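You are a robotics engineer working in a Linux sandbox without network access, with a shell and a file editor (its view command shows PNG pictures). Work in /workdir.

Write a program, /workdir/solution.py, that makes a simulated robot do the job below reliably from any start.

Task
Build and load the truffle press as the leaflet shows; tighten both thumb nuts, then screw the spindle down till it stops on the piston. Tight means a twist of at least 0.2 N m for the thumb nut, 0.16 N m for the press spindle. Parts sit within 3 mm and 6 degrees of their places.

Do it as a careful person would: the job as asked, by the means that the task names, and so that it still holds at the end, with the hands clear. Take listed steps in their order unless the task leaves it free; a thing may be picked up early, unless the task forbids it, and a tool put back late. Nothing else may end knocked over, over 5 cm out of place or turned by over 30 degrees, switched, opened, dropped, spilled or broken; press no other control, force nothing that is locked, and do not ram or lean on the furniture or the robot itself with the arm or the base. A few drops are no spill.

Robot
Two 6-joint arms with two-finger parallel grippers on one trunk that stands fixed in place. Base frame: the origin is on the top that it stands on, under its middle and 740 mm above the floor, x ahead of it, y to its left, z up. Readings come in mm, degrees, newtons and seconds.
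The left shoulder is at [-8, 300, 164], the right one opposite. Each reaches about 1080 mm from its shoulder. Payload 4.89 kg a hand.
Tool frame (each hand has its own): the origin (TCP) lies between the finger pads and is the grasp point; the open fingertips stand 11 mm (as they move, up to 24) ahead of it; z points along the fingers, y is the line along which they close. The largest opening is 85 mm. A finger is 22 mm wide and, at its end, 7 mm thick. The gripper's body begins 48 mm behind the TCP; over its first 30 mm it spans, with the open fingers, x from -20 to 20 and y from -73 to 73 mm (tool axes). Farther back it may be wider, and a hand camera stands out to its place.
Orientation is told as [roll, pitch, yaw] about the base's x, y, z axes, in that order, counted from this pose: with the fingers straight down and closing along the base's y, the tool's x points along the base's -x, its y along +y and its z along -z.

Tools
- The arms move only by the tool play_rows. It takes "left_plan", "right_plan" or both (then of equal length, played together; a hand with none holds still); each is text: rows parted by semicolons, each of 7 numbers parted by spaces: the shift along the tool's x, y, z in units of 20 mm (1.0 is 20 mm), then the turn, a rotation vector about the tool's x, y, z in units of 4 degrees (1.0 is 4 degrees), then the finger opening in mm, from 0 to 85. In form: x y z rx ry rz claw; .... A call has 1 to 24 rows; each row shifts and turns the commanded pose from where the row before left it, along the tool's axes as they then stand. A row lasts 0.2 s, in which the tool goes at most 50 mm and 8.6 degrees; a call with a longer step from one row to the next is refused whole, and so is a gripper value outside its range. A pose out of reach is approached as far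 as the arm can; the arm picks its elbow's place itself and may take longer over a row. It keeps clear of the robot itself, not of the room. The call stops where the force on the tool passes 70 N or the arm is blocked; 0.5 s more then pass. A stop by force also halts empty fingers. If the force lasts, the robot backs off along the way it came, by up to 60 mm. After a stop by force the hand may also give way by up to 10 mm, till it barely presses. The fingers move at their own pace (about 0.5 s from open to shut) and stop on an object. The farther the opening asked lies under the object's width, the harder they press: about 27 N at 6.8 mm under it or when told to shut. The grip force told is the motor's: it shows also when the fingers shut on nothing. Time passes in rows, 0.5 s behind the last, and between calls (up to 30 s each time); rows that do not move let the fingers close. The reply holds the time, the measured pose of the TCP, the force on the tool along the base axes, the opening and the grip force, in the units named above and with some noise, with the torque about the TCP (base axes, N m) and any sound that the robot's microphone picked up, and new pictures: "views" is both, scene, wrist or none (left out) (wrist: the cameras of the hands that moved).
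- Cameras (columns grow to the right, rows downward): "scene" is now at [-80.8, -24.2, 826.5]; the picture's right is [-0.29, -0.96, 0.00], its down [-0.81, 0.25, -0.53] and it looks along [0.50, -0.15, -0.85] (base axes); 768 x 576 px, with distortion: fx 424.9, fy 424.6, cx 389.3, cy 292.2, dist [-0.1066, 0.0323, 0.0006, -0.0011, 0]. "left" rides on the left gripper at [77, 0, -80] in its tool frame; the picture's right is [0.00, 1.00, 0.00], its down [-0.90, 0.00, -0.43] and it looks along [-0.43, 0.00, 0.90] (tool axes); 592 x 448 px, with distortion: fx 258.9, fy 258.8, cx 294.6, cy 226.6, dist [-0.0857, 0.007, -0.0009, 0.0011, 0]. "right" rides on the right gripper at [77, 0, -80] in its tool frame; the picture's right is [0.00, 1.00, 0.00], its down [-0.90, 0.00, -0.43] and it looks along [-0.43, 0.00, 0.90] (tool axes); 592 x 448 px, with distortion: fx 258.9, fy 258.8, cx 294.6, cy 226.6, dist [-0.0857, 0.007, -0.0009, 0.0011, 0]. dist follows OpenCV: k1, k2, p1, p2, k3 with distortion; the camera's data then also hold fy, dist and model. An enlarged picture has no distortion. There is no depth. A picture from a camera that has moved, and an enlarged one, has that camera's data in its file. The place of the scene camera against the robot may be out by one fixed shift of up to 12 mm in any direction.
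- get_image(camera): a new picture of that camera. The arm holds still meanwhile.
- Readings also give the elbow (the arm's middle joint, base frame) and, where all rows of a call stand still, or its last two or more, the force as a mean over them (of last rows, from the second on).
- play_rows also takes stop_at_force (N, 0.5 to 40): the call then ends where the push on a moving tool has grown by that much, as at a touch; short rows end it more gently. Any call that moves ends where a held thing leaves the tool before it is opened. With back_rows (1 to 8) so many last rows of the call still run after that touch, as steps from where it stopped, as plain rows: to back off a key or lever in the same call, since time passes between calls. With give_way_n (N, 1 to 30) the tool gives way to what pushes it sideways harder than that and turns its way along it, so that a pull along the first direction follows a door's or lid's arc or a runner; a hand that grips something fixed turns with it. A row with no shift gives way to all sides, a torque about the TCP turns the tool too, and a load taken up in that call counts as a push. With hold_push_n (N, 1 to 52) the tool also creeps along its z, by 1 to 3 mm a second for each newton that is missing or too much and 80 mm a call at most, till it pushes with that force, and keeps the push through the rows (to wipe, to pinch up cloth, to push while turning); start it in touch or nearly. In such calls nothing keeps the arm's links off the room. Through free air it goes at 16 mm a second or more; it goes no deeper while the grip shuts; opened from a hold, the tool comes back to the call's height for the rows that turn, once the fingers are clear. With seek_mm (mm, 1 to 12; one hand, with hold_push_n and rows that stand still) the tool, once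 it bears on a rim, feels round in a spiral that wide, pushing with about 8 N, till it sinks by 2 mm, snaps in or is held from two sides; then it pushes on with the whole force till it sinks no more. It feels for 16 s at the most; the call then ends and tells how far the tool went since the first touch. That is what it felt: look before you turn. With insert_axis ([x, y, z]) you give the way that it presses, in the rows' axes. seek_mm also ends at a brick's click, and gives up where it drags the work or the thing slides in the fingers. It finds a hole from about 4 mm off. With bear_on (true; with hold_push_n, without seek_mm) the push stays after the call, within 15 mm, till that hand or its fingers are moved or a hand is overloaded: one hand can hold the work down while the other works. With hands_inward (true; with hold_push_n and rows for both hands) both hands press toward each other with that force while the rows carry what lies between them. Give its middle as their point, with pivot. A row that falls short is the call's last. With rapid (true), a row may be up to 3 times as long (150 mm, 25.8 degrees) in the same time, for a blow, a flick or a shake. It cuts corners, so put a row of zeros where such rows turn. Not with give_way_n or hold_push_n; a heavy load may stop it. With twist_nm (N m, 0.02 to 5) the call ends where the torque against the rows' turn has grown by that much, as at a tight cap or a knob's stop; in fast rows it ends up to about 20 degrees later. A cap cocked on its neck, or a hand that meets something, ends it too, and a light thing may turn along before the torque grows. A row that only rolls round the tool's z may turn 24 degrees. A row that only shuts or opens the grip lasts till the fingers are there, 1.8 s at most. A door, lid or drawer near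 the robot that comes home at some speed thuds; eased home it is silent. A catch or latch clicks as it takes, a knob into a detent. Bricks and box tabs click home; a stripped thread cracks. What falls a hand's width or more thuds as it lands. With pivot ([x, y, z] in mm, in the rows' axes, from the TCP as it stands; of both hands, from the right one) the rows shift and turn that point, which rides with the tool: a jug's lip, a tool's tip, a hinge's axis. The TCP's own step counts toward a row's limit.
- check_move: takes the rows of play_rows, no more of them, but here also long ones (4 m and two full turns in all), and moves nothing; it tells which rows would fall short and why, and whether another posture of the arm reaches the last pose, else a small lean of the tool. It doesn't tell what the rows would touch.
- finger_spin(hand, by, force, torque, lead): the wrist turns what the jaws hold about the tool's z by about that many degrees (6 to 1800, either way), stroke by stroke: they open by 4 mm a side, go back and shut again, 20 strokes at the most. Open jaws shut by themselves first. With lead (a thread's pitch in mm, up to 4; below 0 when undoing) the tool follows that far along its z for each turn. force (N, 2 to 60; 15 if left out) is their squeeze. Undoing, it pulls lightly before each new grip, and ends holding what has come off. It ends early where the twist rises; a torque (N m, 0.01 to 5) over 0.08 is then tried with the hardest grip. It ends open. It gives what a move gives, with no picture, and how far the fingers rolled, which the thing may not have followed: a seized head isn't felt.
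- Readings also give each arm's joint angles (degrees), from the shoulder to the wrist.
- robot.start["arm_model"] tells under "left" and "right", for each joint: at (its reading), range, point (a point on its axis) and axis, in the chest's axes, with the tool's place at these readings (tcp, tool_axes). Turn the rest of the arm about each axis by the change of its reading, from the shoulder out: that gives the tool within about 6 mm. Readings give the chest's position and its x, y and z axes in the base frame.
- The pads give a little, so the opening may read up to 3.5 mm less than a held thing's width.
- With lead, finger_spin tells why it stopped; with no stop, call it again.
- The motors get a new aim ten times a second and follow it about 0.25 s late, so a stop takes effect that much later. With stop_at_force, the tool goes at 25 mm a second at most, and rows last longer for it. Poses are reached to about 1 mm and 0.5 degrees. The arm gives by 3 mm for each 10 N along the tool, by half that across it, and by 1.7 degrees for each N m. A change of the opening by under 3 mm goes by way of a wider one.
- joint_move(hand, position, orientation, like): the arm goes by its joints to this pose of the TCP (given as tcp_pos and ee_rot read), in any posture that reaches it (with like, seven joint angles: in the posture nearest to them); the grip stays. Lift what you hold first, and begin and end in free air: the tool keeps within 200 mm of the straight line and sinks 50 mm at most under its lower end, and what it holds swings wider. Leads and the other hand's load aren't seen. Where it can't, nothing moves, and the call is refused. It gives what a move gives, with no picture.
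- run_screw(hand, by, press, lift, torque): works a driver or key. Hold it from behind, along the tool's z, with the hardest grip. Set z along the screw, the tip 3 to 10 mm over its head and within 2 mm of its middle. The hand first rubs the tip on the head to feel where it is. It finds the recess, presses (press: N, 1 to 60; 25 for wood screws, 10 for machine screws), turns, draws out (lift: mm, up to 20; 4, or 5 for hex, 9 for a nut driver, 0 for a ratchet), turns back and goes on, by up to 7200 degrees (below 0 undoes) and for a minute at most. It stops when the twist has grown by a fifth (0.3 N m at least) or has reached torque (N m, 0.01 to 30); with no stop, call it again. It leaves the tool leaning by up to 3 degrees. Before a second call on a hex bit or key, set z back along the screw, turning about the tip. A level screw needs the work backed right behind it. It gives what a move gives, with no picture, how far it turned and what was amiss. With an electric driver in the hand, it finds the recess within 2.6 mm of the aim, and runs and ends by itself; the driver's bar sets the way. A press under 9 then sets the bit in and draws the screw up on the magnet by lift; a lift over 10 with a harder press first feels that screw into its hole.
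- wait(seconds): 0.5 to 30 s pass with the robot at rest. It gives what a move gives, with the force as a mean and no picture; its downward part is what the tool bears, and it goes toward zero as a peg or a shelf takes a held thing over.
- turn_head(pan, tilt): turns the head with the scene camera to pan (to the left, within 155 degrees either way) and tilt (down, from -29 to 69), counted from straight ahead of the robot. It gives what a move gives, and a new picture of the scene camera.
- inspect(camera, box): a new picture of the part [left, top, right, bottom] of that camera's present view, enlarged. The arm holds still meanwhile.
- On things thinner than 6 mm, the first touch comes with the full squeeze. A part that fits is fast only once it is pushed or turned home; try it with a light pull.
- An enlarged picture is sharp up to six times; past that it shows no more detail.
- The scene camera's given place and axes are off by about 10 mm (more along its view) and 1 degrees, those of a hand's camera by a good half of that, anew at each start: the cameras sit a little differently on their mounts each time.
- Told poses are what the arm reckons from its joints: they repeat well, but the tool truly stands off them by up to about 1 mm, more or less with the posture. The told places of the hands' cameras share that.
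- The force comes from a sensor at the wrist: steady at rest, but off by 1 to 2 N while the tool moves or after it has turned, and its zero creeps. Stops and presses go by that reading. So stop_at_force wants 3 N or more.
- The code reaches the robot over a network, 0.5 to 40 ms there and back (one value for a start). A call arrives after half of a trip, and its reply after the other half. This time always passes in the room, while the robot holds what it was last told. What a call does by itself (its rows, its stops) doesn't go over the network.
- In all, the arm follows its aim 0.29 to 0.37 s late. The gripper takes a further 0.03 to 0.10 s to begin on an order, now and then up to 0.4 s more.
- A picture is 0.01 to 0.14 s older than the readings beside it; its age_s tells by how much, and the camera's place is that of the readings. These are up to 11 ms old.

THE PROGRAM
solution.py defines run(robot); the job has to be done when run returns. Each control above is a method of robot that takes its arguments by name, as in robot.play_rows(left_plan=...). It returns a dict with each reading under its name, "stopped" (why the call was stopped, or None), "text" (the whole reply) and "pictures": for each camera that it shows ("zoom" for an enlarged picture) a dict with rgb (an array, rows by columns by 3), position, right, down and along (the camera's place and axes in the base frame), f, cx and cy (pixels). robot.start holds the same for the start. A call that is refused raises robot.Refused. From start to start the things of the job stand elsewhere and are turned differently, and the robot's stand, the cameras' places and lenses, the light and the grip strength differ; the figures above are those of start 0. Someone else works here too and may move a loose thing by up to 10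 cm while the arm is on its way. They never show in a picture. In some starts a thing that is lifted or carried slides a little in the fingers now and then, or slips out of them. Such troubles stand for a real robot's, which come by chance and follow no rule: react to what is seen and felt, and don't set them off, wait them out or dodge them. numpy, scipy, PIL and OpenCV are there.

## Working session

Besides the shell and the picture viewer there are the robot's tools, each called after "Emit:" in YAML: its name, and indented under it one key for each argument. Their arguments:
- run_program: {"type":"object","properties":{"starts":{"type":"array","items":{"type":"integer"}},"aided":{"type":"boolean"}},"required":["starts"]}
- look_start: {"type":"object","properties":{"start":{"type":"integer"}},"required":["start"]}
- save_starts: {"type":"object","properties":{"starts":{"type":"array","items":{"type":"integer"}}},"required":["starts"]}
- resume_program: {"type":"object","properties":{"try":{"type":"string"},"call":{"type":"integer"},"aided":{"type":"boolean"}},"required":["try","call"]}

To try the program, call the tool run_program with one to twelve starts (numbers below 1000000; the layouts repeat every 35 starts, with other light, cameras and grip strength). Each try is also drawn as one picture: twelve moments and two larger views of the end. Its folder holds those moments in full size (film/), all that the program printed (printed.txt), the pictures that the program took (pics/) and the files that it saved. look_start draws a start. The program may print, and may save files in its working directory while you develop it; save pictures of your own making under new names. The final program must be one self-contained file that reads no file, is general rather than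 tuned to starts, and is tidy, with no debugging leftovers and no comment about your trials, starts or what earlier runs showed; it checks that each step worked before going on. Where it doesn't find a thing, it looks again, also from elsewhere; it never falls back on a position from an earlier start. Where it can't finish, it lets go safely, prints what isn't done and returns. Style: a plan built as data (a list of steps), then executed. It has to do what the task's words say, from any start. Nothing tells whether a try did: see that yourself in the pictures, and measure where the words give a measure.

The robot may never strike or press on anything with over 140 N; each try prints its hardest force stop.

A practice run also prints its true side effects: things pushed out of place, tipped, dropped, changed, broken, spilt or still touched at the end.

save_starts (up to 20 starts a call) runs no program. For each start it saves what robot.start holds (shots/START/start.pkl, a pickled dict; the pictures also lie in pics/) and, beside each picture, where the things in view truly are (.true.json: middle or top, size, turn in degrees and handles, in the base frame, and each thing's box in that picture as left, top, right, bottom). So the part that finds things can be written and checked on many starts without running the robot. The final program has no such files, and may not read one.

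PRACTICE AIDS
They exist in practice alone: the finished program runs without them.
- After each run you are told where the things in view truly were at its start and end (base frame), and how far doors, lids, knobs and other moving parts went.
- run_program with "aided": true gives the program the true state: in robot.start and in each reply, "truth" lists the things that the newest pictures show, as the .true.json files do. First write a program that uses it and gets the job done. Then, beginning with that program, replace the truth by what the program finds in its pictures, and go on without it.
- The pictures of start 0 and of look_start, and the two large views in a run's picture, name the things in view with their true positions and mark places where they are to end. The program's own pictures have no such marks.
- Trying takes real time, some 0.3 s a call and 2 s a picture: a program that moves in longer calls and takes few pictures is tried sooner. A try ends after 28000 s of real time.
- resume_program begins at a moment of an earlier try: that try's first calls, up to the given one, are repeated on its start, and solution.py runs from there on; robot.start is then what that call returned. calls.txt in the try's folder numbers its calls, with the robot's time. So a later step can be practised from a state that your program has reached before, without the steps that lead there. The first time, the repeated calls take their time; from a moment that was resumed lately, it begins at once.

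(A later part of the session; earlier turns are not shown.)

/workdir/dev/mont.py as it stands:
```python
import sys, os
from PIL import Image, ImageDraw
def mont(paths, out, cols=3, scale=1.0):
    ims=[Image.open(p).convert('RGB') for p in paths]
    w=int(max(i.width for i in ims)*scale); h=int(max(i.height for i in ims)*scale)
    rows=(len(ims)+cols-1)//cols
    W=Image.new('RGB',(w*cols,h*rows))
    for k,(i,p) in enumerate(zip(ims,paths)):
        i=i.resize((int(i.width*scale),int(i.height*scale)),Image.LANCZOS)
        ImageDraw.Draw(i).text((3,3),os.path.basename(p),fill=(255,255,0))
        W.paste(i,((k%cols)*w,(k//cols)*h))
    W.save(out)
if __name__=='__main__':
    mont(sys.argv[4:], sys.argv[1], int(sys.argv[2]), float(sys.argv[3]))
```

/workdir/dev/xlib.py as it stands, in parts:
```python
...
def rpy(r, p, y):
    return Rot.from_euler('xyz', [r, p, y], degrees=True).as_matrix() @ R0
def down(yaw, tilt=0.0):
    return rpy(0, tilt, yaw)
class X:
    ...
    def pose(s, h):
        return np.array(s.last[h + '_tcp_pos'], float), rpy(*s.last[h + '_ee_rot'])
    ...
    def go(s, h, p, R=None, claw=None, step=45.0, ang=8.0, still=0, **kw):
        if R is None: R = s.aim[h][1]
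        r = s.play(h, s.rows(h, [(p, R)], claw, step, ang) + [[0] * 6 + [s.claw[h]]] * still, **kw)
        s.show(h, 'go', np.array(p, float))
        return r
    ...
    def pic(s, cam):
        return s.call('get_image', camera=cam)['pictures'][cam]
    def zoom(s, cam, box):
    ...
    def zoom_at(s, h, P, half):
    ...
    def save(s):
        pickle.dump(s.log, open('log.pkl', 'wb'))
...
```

View /tmp/b.png

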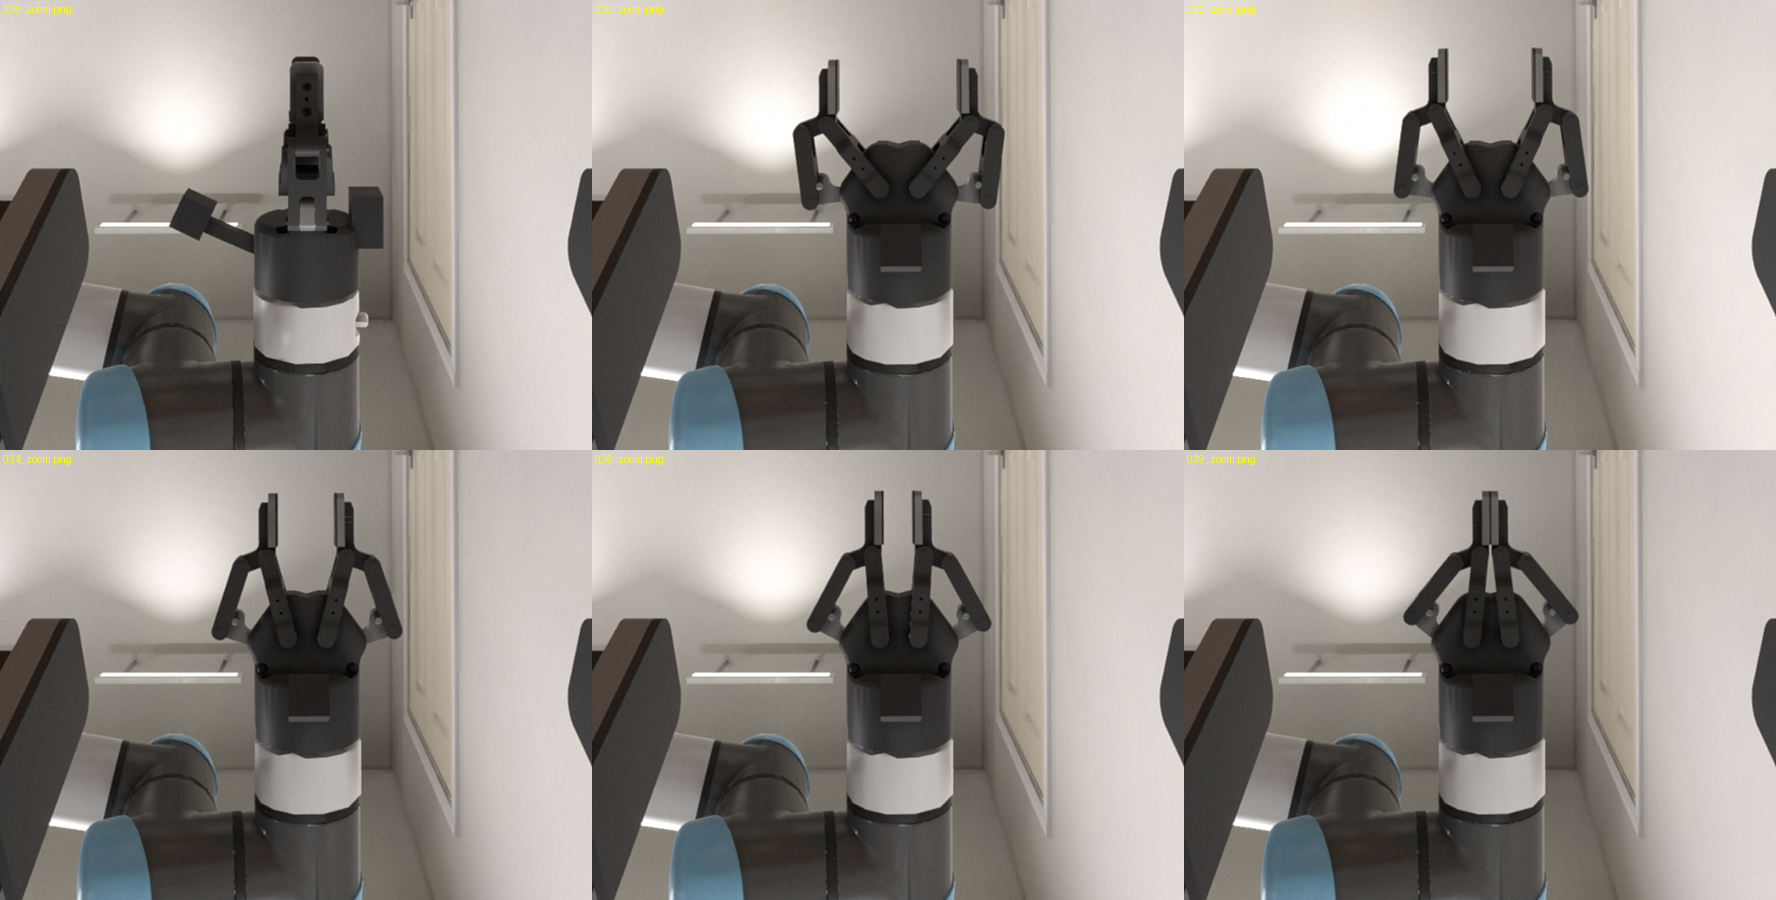

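View /tmp/a.png

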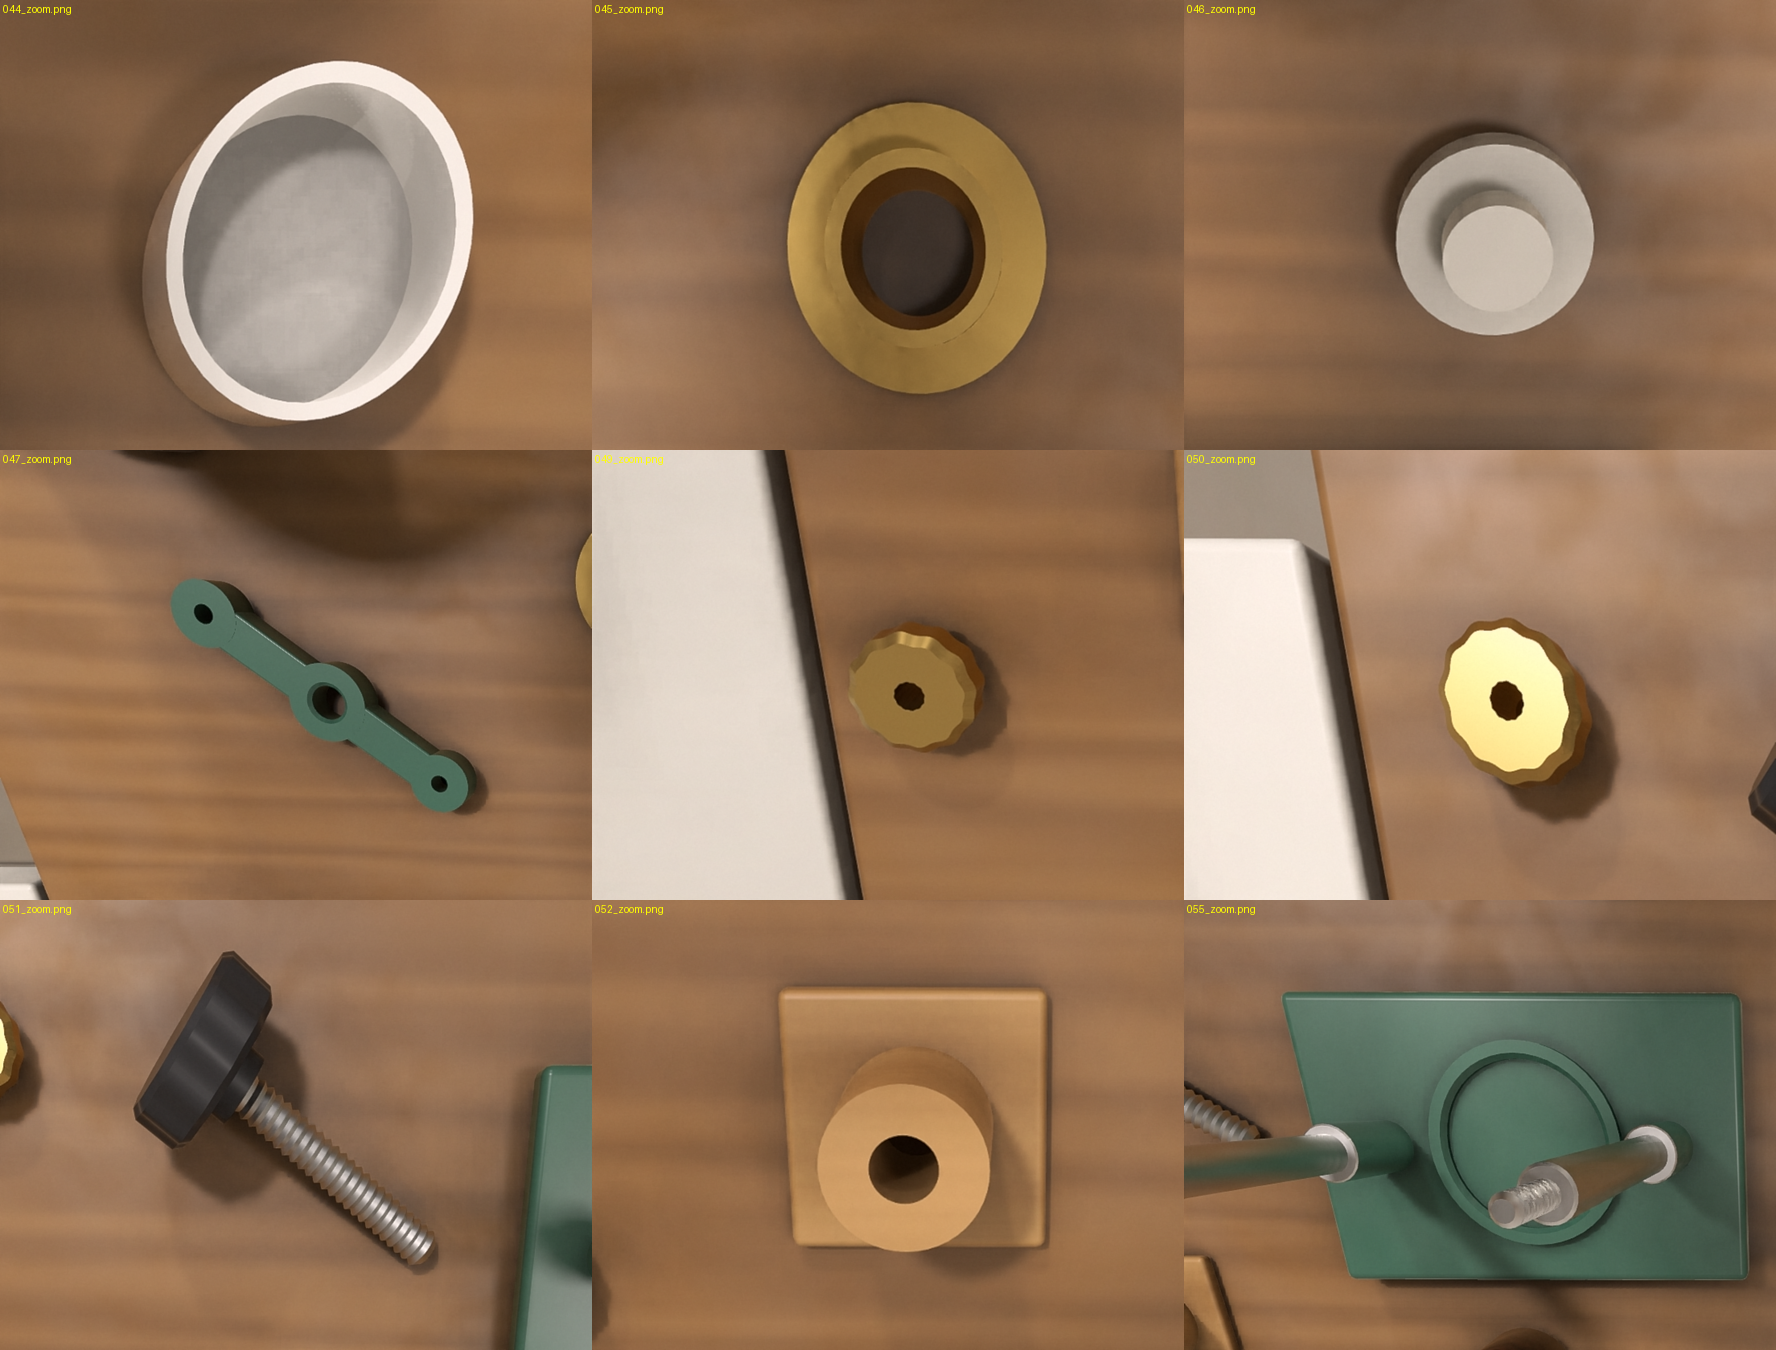

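View /tmp/c.png

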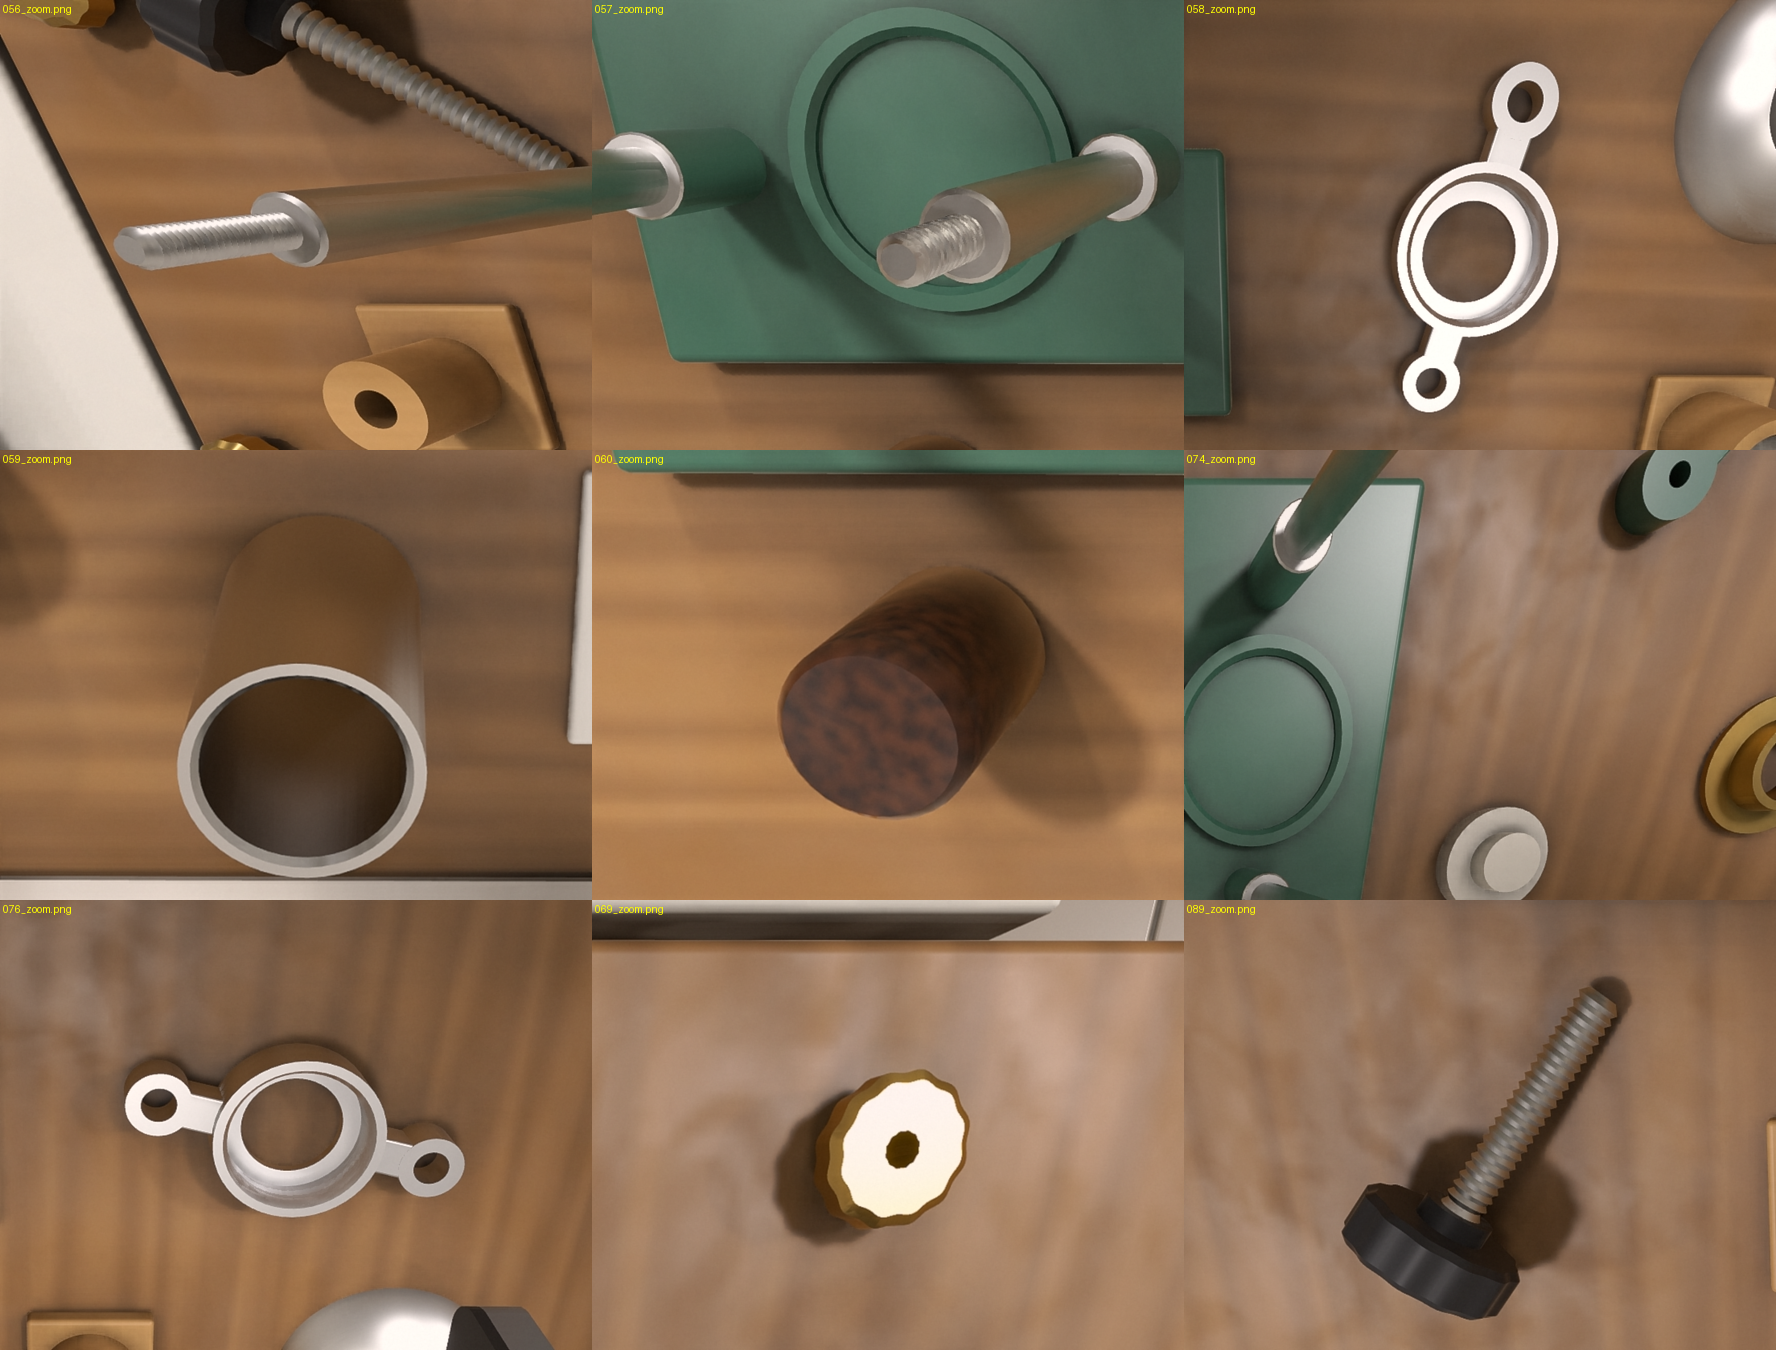

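```bash
cd /workdir
cat > dev/vis0.py <<'EOF'
import numpy as np, cv2, pickle
from scipy.spatial.transform import Rotation as Rot
from scipy.optimize import least_squares
np.set_printoptions(precision=2, suppress=True, linewidth=160)
class View:
    def __init__(s, pic):
        s.pic = pic; s.rgb = pic['rgb']
        A = np.array([pic['right'], pic['down'], pic['along']]).T
        u, _, vt = np.linalg.svd(A); s.A = u @ vt
        s.C = np.array(pic['position'], float)
        s.f = pic['f']; s.fy = pic.get('fy', pic['f']); s.c = np.array([pic['cx'], pic['cy']])
        s.dist = pic.get('dist')
        s.img = cv2.GaussianBlur(s.rgb.astype(np.float32), (0, 0), 0.8)
    def cam(s, cal):
        return s.C + s.A @ cal[:3], s.A @ Rot.from_rotvec(np.radians(cal[3:6])).as_matrix()
    def project(s, P, cal=np.zeros(6)):
        C, A = s.cam(cal)
        v = (np.asarray(P, float) - C) @ A
        x, y = v[..., 0] / v[..., 2], v[..., 1] / v[..., 2]
        if s.dist is not None:
            k1, k2, p1, p2, k3 = s.dist; r2 = x * x + y * y; k = 1 + r2 * (k1 + r2 * k2)
            x, y = x * k + 2 * p1 * x * y + p2 * (r2 + 2 * x * x), y * k + p1 * (r2 + 2 * y * y) + 2 * p2 * x * y
        return np.stack([s.f * x, s.fy * y], -1) + s.c
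    def sample(s, uv):
        uv = uv.astype(np.float32)
        return cv2.remap(s.img, uv[..., 0], uv[..., 1], cv2.INTER_CUBIC, borderMode=cv2.BORDER_REPLICATE)
    def ortho(s, c, z, half, res, cal):
        g = np.arange(-half, half, res)
        X, Y = np.meshgrid(g, g)
        P = np.stack([c[0] + X, c[1] - Y, np.full_like(X, z)], -1)
        return s.sample(s.project(P, cal))
def circle(c, z, r, n=72):
    a = np.linspace(0, 2 * np.pi, n, endpoint=False)
    N = np.stack([np.cos(a), np.sin(a), 0 * a], -1)
    return np.array([c[0], c[1], z]) + r * N, N
def edges(v, P, N, w, cal, sign=0):
    ts = np.linspace(-w, w, 41)
    uv = v.project(P[:, None] + ts[None, :, None] * N[:, None], cal)
    I = v.sample(uv)
    D = I[:, 2:] - I[:, :-2]
    G = np.linalg.norm(D, axis=-1) if not sign else np.maximum(sign * D.sum(-1), 0)
    k = G[:, 1:-1].argmax(1) + 1; i = np.arange(len(P))
    a, b, c = G[i, k - 1], G[i, k], G[i, k + 1]
    t = ts[k + 1] + (ts[1] - ts[0]) * np.clip(0.5 * (a - c) / np.minimum(a - 2 * b + c, -1e-6), -1, 1)
    inside = (uv.min(1) > 2).all(1) & (uv[..., 0].max(1) < v.rgb.shape[1] - 3) & (uv[..., 1].max(1) < v.rgb.shape[0] - 3)
    return v.project(P + t[:, None] * N, cal), b * inside * (b >= a) * (b >= c)
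def logviews(path):
    out = {}
    for i, (n, kw, r) in enumerate(pickle.load(open(path, 'rb'))):
        for c, p in (r.get('pictures') or {}).items():
            out[i + 1, c] = View(p)
    return out
EOF
cat > /tmp/cal.py <<'EOF'
import sys; sys.path.insert(0,'/workdir/dev')
from vis0 import *
V=logviews('/workdir/runs/004_start0/log.pkl')
# name: calls, xy, [(z, r, sign)]
O={'cup':([37,54,72],(151,-152),[(26,28,-1),(26,25,1)]),
 'barrel':([51,68,86],(522,-171),[(80,25,-1)]),
 'piston':([39,56,74],(285,-214),[(24,11,0)]),
 'die':([38,55,73],(179,-250),[(16,13,1)]),
 'holder':([50,67,85],(375,-77),[(18,31,-1)]),
 'nut1':([42,59,77],(494,-511),[(16,3,1)]),
 'nut2':([43,60,78],(335,-498),[(16,3,1)]),
 'stand':([45,62,80],(460,-425),[(40,6.5,1),(40,16,-1)]),
}
def locate(v,xy,cs,cal):
    best=None
    for dx in np.arange(-12,12.1,1):
        for dy in np.arange(-12,12.1,1):
            sc=0
            for z,r,sg in cs:
                P,N=circle((xy[0]+dx,xy[1]+dy),z,r,36)
                I=v.sample(v.project(np.stack([P-0.9*N,P+0.9*N],1),cal)); d=(I[:,1]-I[:,0])
                sc+=np.sqrt(np.maximum(sg*d.sum(-1),0) if sg else np.abs(d).sum(-1)).mean()
            if best is None or sc>best[0]: best=(sc,xy[0]+dx,xy[1]+dy)
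    return best[1:]
cal=np.zeros(6); obs=[]
for k,(n,(calls,xy,cs)) in enumerate(O.items()):
    for c in calls:
        v=V[c,'zoom']; p=locate(v,xy,cs,cal); print(n,c,np.array(p)-xy)
        for j,(z,r,sg) in enumerate(cs):
            P,N=circle(p,z,r); uv,g=edges(v,P,N,1.6,cal,sg); ok=g>0.3*np.percentile(g,75)
            obs.append((v,k,j,z,uv[ok]))
names=list(O); idx={}
x0=list(np.zeros(6))
for k,n in enumerate(names):
    idx[k]=len(x0); x0+=list(O[n][1])+[c[1] for c in O[n][2]]
def back(v,uv,z,cal):
    C,A=v.cam(cal); d=np.c_[(uv-v.c)/v.f,np.ones(len(uv))]@A.T
    return C+d*((z-C[2])/d[:,2])[:,None]
def res(x,split=False):
    out=[]
    for v,k,j,z,uv in obs:
        P=back(v,uv,z,x[:6]); out.append(np.linalg.norm(P[:,:2]-x[idx[k]:idx[k]+2],axis=1)-x[idx[k]+2+j])
    return out if split else np.concatenate(out)
s=least_squares(res,np.array(x0,float),loss='cauchy',f_scale=0.2)
print('cal',s.x[:6],'rms',np.median(np.abs(s.fun))*1.48)
for k,n in enumerate(names): print(n,s.x[idx[k]:idx[k]+2]-O[n][1],s.x[idx[k]+2:idx[k]+2+len(O[n][2])])
for (v,k,j,z,uv) in obs:
    P=back(v,uv,z,s.x[:6])
    f=least_squares(lambda q:np.linalg.norm(P[:,:2]-q[:2],axis=1)-q[2],[*s.x[idx[k]:idx[k]+2],s.x[idx[k]+2+j]],loss='cauchy',f_scale=0.1)
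    print(names[k],j,f.x[:2]-s.x[idx[k]:idx[k]+2],round(f.x[2],2),round(np.median(np.abs(f.fun)),3))
np.save('/tmp/cal0.npy',s.x[:6])
EOF
python3 /tmp/cal.py
```

```text
cup 37 [4. 1.]
cup 54 [0. 0.]
cup 72 [ 5. -2.]
barrel 51 [1. 3.]
barrel 68 [-3.  1.]
barrel 86 [ 2. -1.]
piston 39 [2. 2.]
piston 56 [-2.  1.]
piston 74 [ 3. -1.]
die 38 [3. 4.]
die 55 [-1.  2.]
die 73 [4. 0.]
holder 50 [4. 1.]
holder 67 [-1.  1.]
holder 85 [ 5. -2.]
nut1 42 [1. 5.]
nut1 59 [-3.  3.]
nut1 77 [2. 0.]
nut2 43 [4. 5.]
nut2 60 [0. 3.]
nut2 78 [5. 0.]
stand 45 [1. 3.]
stand 62 [-2.  2.]
stand 80 [ 3. -1.]
cal [-3.78  0.77 -0.93  0.34  0.25 -0.26] rms 0.09609928971717802
cup [ 1.82 -1.76] [27.57 24.5 ]
barrel [-0.19  0.48] [24.61]
piston [ 0.33 -0.09] [10.86]
die [1.42 0.42] [13.24]
holder [ 1.76 -1.21] [30.61]
nut1 [0.03 1.98] [3.19]
nut2 [2.82 0.83] [3.16]
stand [0.65 0.46] [ 6.43 15.78]
cup 0 [0.04 0.12] 27.61 0.019
cup 1 [0.04 0.12] 24.57 0.014
cup 0 [-0.02 -0.11] 27.56 0.025
cup 1 [-0.01 -0.11] 24.51 0.027
cup 0 [-0.01  0.02] 27.54 0.016
cup 1 [-0.01  0.01] 24.47 0.018
barrel 0 [ 0.2  -0.14] 24.6 0.022
barrel 0 [-0.1  -0.03] 24.6 0.019
barrel 0 [-0.03  0.12] 24.63 0.031
piston 0 [ 0.03 -0.05] 10.85 0.019
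piston 0 [ 0.   -0.12] 10.83 0.017
piston 0 [-0.04  0.08] 10.84 0.015
die 0 [0.11 0.02] 13.24 0.011
die 0 [-0.05  0.  ] 13.24 0.018
die 0 [-0.05 -0.02] 13.23 0.023
holder 0 [ 0.29 -0.18] 30.59 0.068
holder 0 [-0.09 -0.04] 30.63 0.054
holder 0 [-0.06  0.14] 30.61 0.066
nut1 0 [-0.08  0.12] 3.18 0.049
nut1 0 [0.07 0.05] 3.19 0.045
nut1 0 [ 0.01 -0.28] 3.18 0.038
nut2 0 [-0.08  0.02] 3.17 0.043
nut2 0 [0.05 0.  ] 3.17 0.054
nut2 0 [ 0.04 -0.03] 3.14 0.044
stand 0 [-0.08  0.02] 6.42 0.015
stand 1 [-0.08  0.02] 15.77 0.019
stand 0 [0.11 0.09] 6.42 0.015
stand 1 [0.11 0.07] 15.76 0.013
stand 0 [-0.01 -0.09] 6.43 0.013
stand 1 [ 0.   -0.08] 15.78 0.018
```

```bash
cd /workdir; python3 - <<'EOF'
s=open('/tmp/cal.py').read()
s=s.replace("    return out if split","    out.append(30*np.array([x[idx[0]+2]-28,x[idx[1]+2]-25,x[idx[4]+2]-31]*30)/30)\n    return out if split")
s=s.replace("s=least_squares(res,np.array(x0,float),loss='cauchy',f_scale=0.2)","s=least_squares(res,np.array(x0,float),loss='soft_l1',f_scale=0.2)")
s=s.replace("; print(n,c,np.array(p)-xy)","")
open('/tmp/cal.py','w').write(s)
EOF
python3 /tmp/cal.py | head -20
cat > /tmp/ortho.py <<'EOF'
import sys; sys.path.insert(0,'/workdir/dev')
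from vis0 import *
V=logviews('/workdir/runs/004_start0/log.pkl'); cal=np.load('/tmp/cal0.npy')
# radial edge maps: strength of a circle (z, r) round a centre, summed over views
def rz(calls,xy,rs,zs):
    M=np.zeros((len(zs),len(rs)))
    for c in calls:
        v=V[c,'zoom']
        for i,z in enumerate(zs):
            a=np.linspace(0,2*np.pi,90,endpoint=False)
            P=np.stack([xy[0]+rs[None]*np.cos(a)[:,None],xy[1]+rs[None]*np.sin(a)[:,None],np.full((90,len(rs)),z)],-1)
            I=v.sample(v.project(P,cal)); G=np.linalg.norm(np.gradient(I,axis=1),axis=-1)
            M[i]+=np.sqrt(G).mean(0)
    return M
from scipy.ndimage import maximum_filter
def report(n,calls,xy,r1,z1,z0=-2,k=9):
    rs=np.arange(1,r1,0.1); zs=np.arange(z0,z1,0.25)
    M=rz(calls,xy,rs,zs); pk=(M==maximum_filter(M,(21,9)))
    L=sorted([(M[i,j],zs[i],rs[j]) for i,j in zip(*np.nonzero(pk))],reverse=True)[:k]
    print(n,' '.join(f'(z{z:.1f} r{r:.1f}:{m/np.median(M):.1f})' for m,z,r in L))
def centre(calls,xy,z,r,sg):
    xy=np.array(xy,float)
    for w in (2.5,1.2,0.8):
        Q=[]
        for c in calls:
            v=V[c,'zoom'];P,N=circle(xy,z,r);uv,g=edges(v,P,N,w,cal,sg);uv=uv[g>0.3*np.percentile(g,75)]
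            C,A=v.cam(cal); d=np.c_[(uv-v.c)/v.f,np.ones(len(uv))]@A.T; Q.append(C+d*((z-C[2])/d[:,2])[:,None])
        Q=np.concatenate(Q); xy=least_squares(lambda q:np.linalg.norm(Q[:,:2]-q,axis=1)-r,xy,loss='cauchy',f_scale=0.3).x
    return xy
if __name__=='__main__':
  for n,calls,xy,c,r1,z1 in [('cup',[37,54,72],(151,-152),(26,28,-1),30,30),('barrel',[51,68,86],(522,-171),(80,25,-1),27,84),('piston',[39,56,74],(285,-214),(24,11,0),23,27),
   ('die',[38,55,73],(179,-250),(16,13.5,1),27,19),('holder',[50,67,85],(375,-77),(18,31,-1),33,21),('nut',[43,60,78],(335,-498),(16,3.2,1),16,19),('stand',[45,62,80],(460,-425),(40,6.5,1),18,43),
   ('roll',[52,69,87],(482,-272),(58,17.5,0),21,61),('bar',[40,57,75],(222,-376),(14,15,0),17,17),('ring',[47,49,64,66,82,84],(390,-255),(16,33,0),36,22)]:
    p=centre(calls,xy,*c); report(f'{n} {p}',calls,p,r1,z1)
  for n,calls,xy,c,r1,z1,z0 in [('ear1',[50,67,85],(375+52*.97,-77-52*.242),(18,12,-1),14,21,-2),('ear2',[50,67,85],(375-52*.97,-77+52*.242),(18,12,-1),14,21,-2),
     ('end1',[40,57,75],(222+52*.629,-376+52*.777),(14,3.5,1),14,17,-2),('end2',[40,57,75],(222-52*.629,-376-52*.777),(14,3.5,1),14,17,-2),
     ('post',[47,48,49],(390,-203),(168,6,0),8,195,160),('collar',[47,48,49],(390,-203),(46,9,0),11,60,30),('collar',[47,48,49],(390,-307),(46,9,0),11,60,30)]:
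    p=centre(calls,xy,*c); report(f'{n} {p}',calls,p,r1,z1,z0,6)
EOF
python3 /tmp/ortho.py
```

```text
cal [-4.9   1.18 -4.3   0.29  0.6  -1.03] rms 0.09941884532388418
cup [-0.66 -2.62] [27.9  24.79]
barrel [1.13 1.25] [24.96]
piston [0.26 0.32] [10.99]
die [ 0.7  -1.13] [13.38]
holder [-0.07 -1.56] [30.95]
nut1 [2.   1.22] [3.22]
nut2 [ 2.88 -2.07] [3.2]
stand [1.02 0.17] [ 6.5  15.97]
cup 0 [0.05 0.09] 27.92 0.021
cup 1 [0.05 0.09] 24.84 0.015
cup 0 [-0.05 -0.12] 27.89 0.027
cup 1 [-0.03 -0.12] 24.8 0.028
cup 0 [0.01 0.04] 27.86 0.018
cup 1 [0.01 0.02] 24.76 0.02
barrel 0 [ 0.31 -0.12] 24.95 0.023
barrel 0 [-0.16  0.07] 24.94 0.017
barrel 0 [-0.06  0.01] 24.96 0.03
piston 0 [ 0.02 -0.06] 10.97 0.019
piston 0 [-0.   -0.16] 10.95 0.017
cup [ 150.35 -154.61] (z26.0 r27.9:8.6) (z26.0 r24.8:6.3) (z21.2 r26.8:2.7) (z4.0 r24.8:2.6) (z1.0 r27.9:2.4) (z22.8 r26.1:2.4) (z18.5 r27.9:2.1) (z17.5 r23.1:2.0) (z9.2 r23.1:1.7)
barrel [ 523.12 -169.75] (z80.2 r24.9:7.3) (z80.2 r22.3:6.7) (z78.5 r20.9:5.9) (z83.0 r23.4:4.1) (z76.0 r24.0:3.0) (z71.5 r20.3:2.4) (z35.8 r1.7:2.0) (z30.2 r1.5:1.9) (z0.5 r1.0:1.9)
piston [ 285.26 -213.67] (z12.2 r20.3:6.3) (z23.8 r11.0:4.3) (z3.2 r20.5:2.3) (z13.2 r11.1:1.8) (z18.0 r12.2:1.7) (z23.5 r16.3:1.6) (z26.8 r15.0:1.5) (z13.8 r13.4:1.5) (z3.5 r18.4:1.5)
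die [ 179.71 -251.14] (z16.0 r13.4:5.7) (z4.0 r24.9:5.0) (z16.0 r16.4:3.0) (z0.2 r10.9:2.3) (z5.2 r16.7:2.0) (z8.0 r11.0:1.8) (z11.5 r15.2:1.8) (z-0.8 r15.1:1.7) (z3.8 r9.6:1.5)
holder [374.91 -78.56] (z4.0 r18.8:5.5) (z18.0 r30.9:5.0) (z17.8 r27.3:4.9) (z4.2 r25.4:3.6) (z12.5 r25.1:3.2) (z8.8 r30.1:2.6) (z19.2 r21.0:2.0) (z-1.5 r28.5:2.0) (z13.2 r20.1:2.0)
nut [ 337.88 -500.07] (z16.0 r3.2:6.9) (z16.0 r11.7:4.7) (z13.8 r13.6:2.3) (z10.0 r1.2:2.3) (z10.0 r14.0:1.9) (z3.8 r7.5:1.5) (z7.5 r9.1:1.4) (z-0.5 r9.0:1.4) (z2.2 r2.7:1.3)
stand [ 461.02 -424.83] (z40.0 r6.5:7.3) (z40.0 r16.0:4.5) (z19.5 r1.0:1.8) (z10.2 r1.7:1.7) (z7.2 r16.1:1.7) (z15.5 r2.5:1.6) (z22.8 r2.1:1.4) (z24.2 r1.0:1.4) (z0.0 r15.0:1.4)
roll [ 484.41 -272.09] (z55.5 r18.4:2.9) (z57.2 r17.1:2.8) (z1.0 r19.2:1.5) (z18.8 r18.9:1.5) (z-1.8 r18.1:1.4) (z-2.0 r16.8:1.3) (z5.0 r17.5:1.3) (z43.2 r15.7:1.3) (z27.2 r20.9:1.3)
bar [ 224.83 -376.77] (z14.2 r7.9:3.5) (z12.5 r6.5:3.1) (z14.0 r15.0:2.4) (z4.5 r1.0:1.6) (z-1.8 r4.0:1.5) (z1.2 r2.2:1.4) (z0.2 r15.0:1.3) (z4.0 r10.8:1.3) (z6.2 r9.9:1.2)
ring [ 389.88 -254.21] (z21.5 r27.8:2.1) (z14.2 r31.4:2.1) (z11.5 r33.8:2.1) (z8.8 r29.7:1.9) (z20.2 r26.1:1.7) (z8.5 r35.9:1.7) (z17.8 r29.7:1.7) (z0.2 r33.6:1.7) (z21.8 r25.0:1.6)
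ear1 [425.42 -89.89] (z13.2 r6.4:4.1) (z13.2 r12.1:3.4) (z-0.2 r6.6:1.4) (z1.8 r7.6:1.4) (z1.2 r11.8:1.3) (z-2.0 r13.7:1.1)
ear2 [326.03 -66.79] (z18.0 r6.3:2.5) (z15.2 r5.5:2.2) (z15.2 r12.9:1.9) (z17.8 r11.9:1.9) (z-1.8 r1.4:1.5) (z8.2 r2.9:1.3)
end1 [ 256.37 -335.78] (z14.0 r3.4:5.0) (z13.8 r12.0:2.8) (z-0.5 r11.8:1.8) (z7.2 r1.0:1.7) (z-1.8 r3.2:1.5) (z0.8 r4.8:1.4)
end2 [ 191.48 -416.36] (z15.0 r1.8:1.9) (z13.0 r9.7:1.7) (z0.5 r9.9:1.6) (z-2.0 r1.0:1.5) (z8.8 r8.9:1.4) (z9.8 r7.8:1.4)
post [ 391.28 -203.07] (z167.8 r5.9:2.2) (z190.0 r3.1:2.0) (z192.5 r2.1:1.8) (z170.5 r2.3:1.7) (z167.8 r2.6:1.7) (z180.0 r3.1:1.5)
collar [ 392.63 -205.6 ] (z45.2 r9.1:2.7) (z47.5 r6.2:2.2) (z58.2 r8.0:1.7) (z33.2 r3.9:1.6) (z43.2 r1.0:0.9) (z30.0 r1.5:0.9)
collar [ 391.37 -307.09] (z44.5 r1.9:2.6) (z50.0 r1.4:2.1) (z47.5 r3.5:2.0) (z50.2 r4.8:1.9) (z59.8 r8.3:1.3) (z57.8 r10.5:1.2)
```

```bash
cd /workdir; cat > dev/e3.py <<'EOF'
def run(robot):
    x = X(robot)
    try:
        h = 'right'
        x.go('left', [400, 250, 330], down(0))
        x.go(h, [400, -600, 330], down(0))
        items = dict(frame=([390, -255, 20], 75), c1=([390, -307, 46], 20), c2=([390, -203, 46], 20), p1=([390, -307, 178], 20), p2=([390, -203, 178], 20),
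                     holder=([375, -77, 9], 75), bar=([222, -376, 7], 75), spindle=([362, -401, 16], 60), stand=([460, -425, 20], 40), cup=([151, -152, 13], 36),
                     barrel=([522, -171, 60], 50), roll=([482, -272, 40], 40), nut=([335, -498, 8], 20))
        for P, yaw, tilt in (([400, -400, 300], 0, 0), ([480, -200, 300], 30, 0), ([300, -150, 300], 100, 0), ([300, -330, 300], -110, 0), ([480, -350, 300], -60, 0)):
            if yaw == -110: x.go(h, [350, -300, 300], down(0))
            x.go(h, P, down(yaw, tilt), still=4, views='wrist')
            p, R = x.pose(h)
            for n, (c, half) in items.items():
                ax = R @ np.array([[0, 1, 0], [-0.9024, 0, -0.431], [-0.431, 0, 0.9024]]).T
                v = ax.T @ (np.array(c, float) - p - R @ [77, 0, -80])
                if abs(v[0] / v[2]) < 0.95 and -0.75 < v[1] / v[2] < 0.15:
                    x.zoom_at(h, c, half); print('zoom', len(x.log), n)
        # low side views with the left hand's camera
        x.go(h, [400, -700, 330], down(0))
        x.go('left', [200, 100, 250], rpy(0, 0, -90))
        x.go('left', [200, -20, 150], rpy(0, -55, -60), still=4, views='wrist')
        for n, (c, half) in items.items():
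            x.zoom_at('left', c, half); print('zoom', len(x.log), n)
    finally:
        x.save()
EOF
cat dev/xlib.py dev/e3.py > solution.py
```

```text
(no output)
```

Emit:
run_program:
  starts: [0]

```text
start 0: the program ran to its end; ended at 33 s after 67 calls; force stops 0; side effects: none; picture: runs/005_start0/film.png
truly, at the start (base frame, mm): press frame middle [390.0, -255.0, 95.0], turned -90.0 degrees; catch cup middle [151.0, -152.0, 13.0], turned 70.0 degrees; die holder middle [375.0, -77.0, 9.0], turned -14.0 degrees; brass die middle [179.0, -250.0, 8.0], turned -42.0 degrees; press barrel middle [522.0, -171.0, 40.0], turned 106.0 degrees; chilled paste roll middle [482.0, -272.0, 29.0], turned -120.0 degrees; press piston middle [285.0, -214.0, 12.0], turned -15.0 degrees; press crossbar middle [222.0, -376.0, 7.0], turned 51.0 degrees; thumb nut middle [494.0, -511.0, 8.0], turned 49.0 degrees; thumb nut middle [335.0, -498.0, 8.0], turned 156.0 degrees; press spindle middle [362.0, -401.0, 16.0], turned -33.0 degrees; fountain auger middle [450.0, 35.0, 88.0], turned -90.0 degrees; auger holder middle [450.0, 35.0, 30.0], turned -90.0 degrees; small white board middle [523.0, -70.0, 2.0], turned -90.0 degrees; leaflet middle [698.0, -223.0, 133.0], turned -90.0 degrees; fountain tower middle [428.0, 135.0, 70.0], turned -90.0 degrees
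truly, at the end (base frame, mm): press frame middle [390.0, -255.0, 95.0], turned -90.0 degrees; catch cup middle [151.0, -152.0, 13.0], turned 70.0 degrees; die holder middle [375.0, -77.0, 9.0], turned -14.0 degrees; brass die middle [179.0, -250.0, 8.0], turned -42.0 degrees; press barrel middle [522.0, -171.0, 40.0], turned 106.0 degrees; chilled paste roll middle [482.0, -272.0, 29.0], turned -120.0 degrees; press piston middle [285.0, -214.0, 12.0], turned -15.0 degrees; press crossbar middle [222.0, -376.0, 7.0], turned 51.0 degrees; thumb nut middle [494.0, -511.0, 8.0], turned 49.0 degrees; thumb nut middle [335.0, -498.0, 8.0], turned 156.0 degrees; press spindle middle [362.0, -401.0, 16.0], turned -33.0 degrees; medium fountain tier middle [325.0, 45.0, 15.0], turned -90.0 degrees; small fountain tier middle [265.0, 150.0, 13.0], turned -90.0 degrees; fountain auger middle [450.0, 35.0, 88.0], turned -90.0 degrees; auger holder middle [450.0, 35.0, 30.0], turned -90.0 degrees; fountain tower middle [428.0, 135.0, 70.0], turned -90.0 degrees
[1] t=2.1 go [400. 250. 330.] left [398.8, 249.7, 330.0] [-0.2, -0.1, 0.0] F [0.2, -0.1, 0.5] M [0.01, 0.02, 0.02] open 85.0 0.1
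[2] t=4.4 go [ 400. -600.  330.] right [399.9, -600.1, 328.9] [-0.2, 0.2, 0.0] F [-0.1, -0.1, 0.1] M [0.02, -0.01, 0.0] open 85.0 0.1
[3] t=6.8 go [ 400. -400.  300.] right [400.2, -400.1, 299.3] [0.0, 0.0, 0.0] F [-0.3, -0.6, 0.0] M [0.09, -0.06, 0.01] open 85.0 0.1
zoom 4 frame
zoom 5 c1
zoom 6 c2
zoom 7 p1
zoom 8 p2
zoom 9 holder
zoom 10 spindle
zoom 11 stand
zoom 12 barrel
zoom 13 roll
zoom 14 nut
[15] t=9.6 go [ 480. -200.  300.] right [479.9, -199.5, 298.9] [0.0, 0.0, 30.0] F [-0.8, -1.0, 0.6] M [0.18, -0.11, -0.05] open 85.0 0.1
zoom 16 frame
zoom 17 c1
zoom 18 c2
zoom 19 p2
zoom 20 holder
zoom 21 stand
zoom 22 barrel
zoom 23 roll
[24] t=13.1 go [ 300. -150.  300.] right [300.1, -149.9, 299.0] [0.1, 0.0, 100.1] F [-1.8, -2.4, 1.9] M [0.45, -0.22, -0.17] open 85.0 0.1
zoom 25 frame
zoom 26 c2
zoom 27 p2
zoom 28 holder
zoom 29 cup
zoom 30 barrel
[31] t=16.6 go [ 350. -300.  300.] right [350.1, -299.9, 299.4] [0.2, -0.1, 0.1] F [-0.2, -0.2, 0.4] M [0.04, -0.02, -0.01] open 85.0 0.1
[32] t=20.8 go [ 300. -330.  300.] right [300.1, -329.7, 299.2] [0.2, 0.1, -109.8] F [2.0, 2.2, -1.6] M [-0.43, 0.24, 0.18] open 85.0 0.1
zoom 33 frame
zoom 34 c1
zoom 35 p1
zoom 36 bar
zoom 37 spindle
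zoom 38 stand
zoom 39 cup
zoom 40 roll
zoom 41 nut
[42] t=23.9 go [ 480. -350.  300.] right [479.8, -349.9, 299.8] [-0.3, -0.1, -60.0] F [1.0, 0.9, -1.3] M [-0.2, 0.11, 0.11] open 85.0 0.1
zoom 43 frame
zoom 44 c1
zoom 45 p1
zoom 46 bar
zoom 47 spindle
zoom 48 stand
zoom 49 barrel
zoom 50 roll
zoom 51 nut
[52] t=26.9 go [ 400. -700.  330.] right [399.8, -700.1, 329.5] [-0.1, 0.1, -0.1] F [-0.1, 0.1, 0.3] M [0.0, 0.0, 0.0] open 85.0 0.1
[53] t=29.9 go [200. 100. 250.] left [199.8, 99.7, 249.5] [0.0, 0.3, -90.1] F [-1.1, -1.6, -1.9] M [0.21, -0.13, -0.02] open 85.0 0.1
[54] t=33.0 go [200. -20. 150.] left [199.4, -19.9, 149.9] [0.0, -54.9, -60.1] F [-1.0, 1.3, -3.9] M [-0.51, -0.28, 0.05] open 85.0 0.0
zoom 55 frame
zoom 56 c1
zoom 57 c2
zoom 58 p1
zoom 59 p2
zoom 60 holder
zoom 61 bar
zoom 62 spindle
zoom 63 stand
zoom 64 cup
zoom 65 barrel
zoom 66 roll
zoom 67 nut
```

```bash
cd /workdir; d=$(ls -d runs/* | tail -1); echo $d; grep zoom $d/printed.txt | tr '\n' ';' | sed 's/zoom //g'; ls $d/pics | grep -v json | tail -14 | tr '\n' ' '
```

```text
runs/005_start0
4 frame;5 c1;6 c2;7 p1;8 p2;9 holder;10 spindle;11 stand;12 barrel;13 roll;14 nut;16 frame;17 c1;18 c2;19 p2;20 holder;21 stand;22 barrel;23 roll;25 frame;26 c2;27 p2;28 holder;29 cup;30 barrel;33 frame;34 c1;35 p1;36 bar;37 spindle;38 stand;39 cup;40 roll;41 nut;43 frame;44 c1;45 p1;46 bar;47 spindle;48 stand;49 barrel;50 roll;51 nut;55 frame;56 c1;57 c2;58 p1;59 p2;60 holder;61 bar;62 spindle;63 stand;64 cup;65 barrel;66 roll;67 nut;058_left.png 060_zoom.png 061_zoom.png 062_zoom.png 063_zoom.png 064_zoom.png 065_zoom.png 066_zoom.png 067_zoom.png 068_zoom.png 069_zoom.png 070_zoom.png 071_zoom.png 072_zoom.png 
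```

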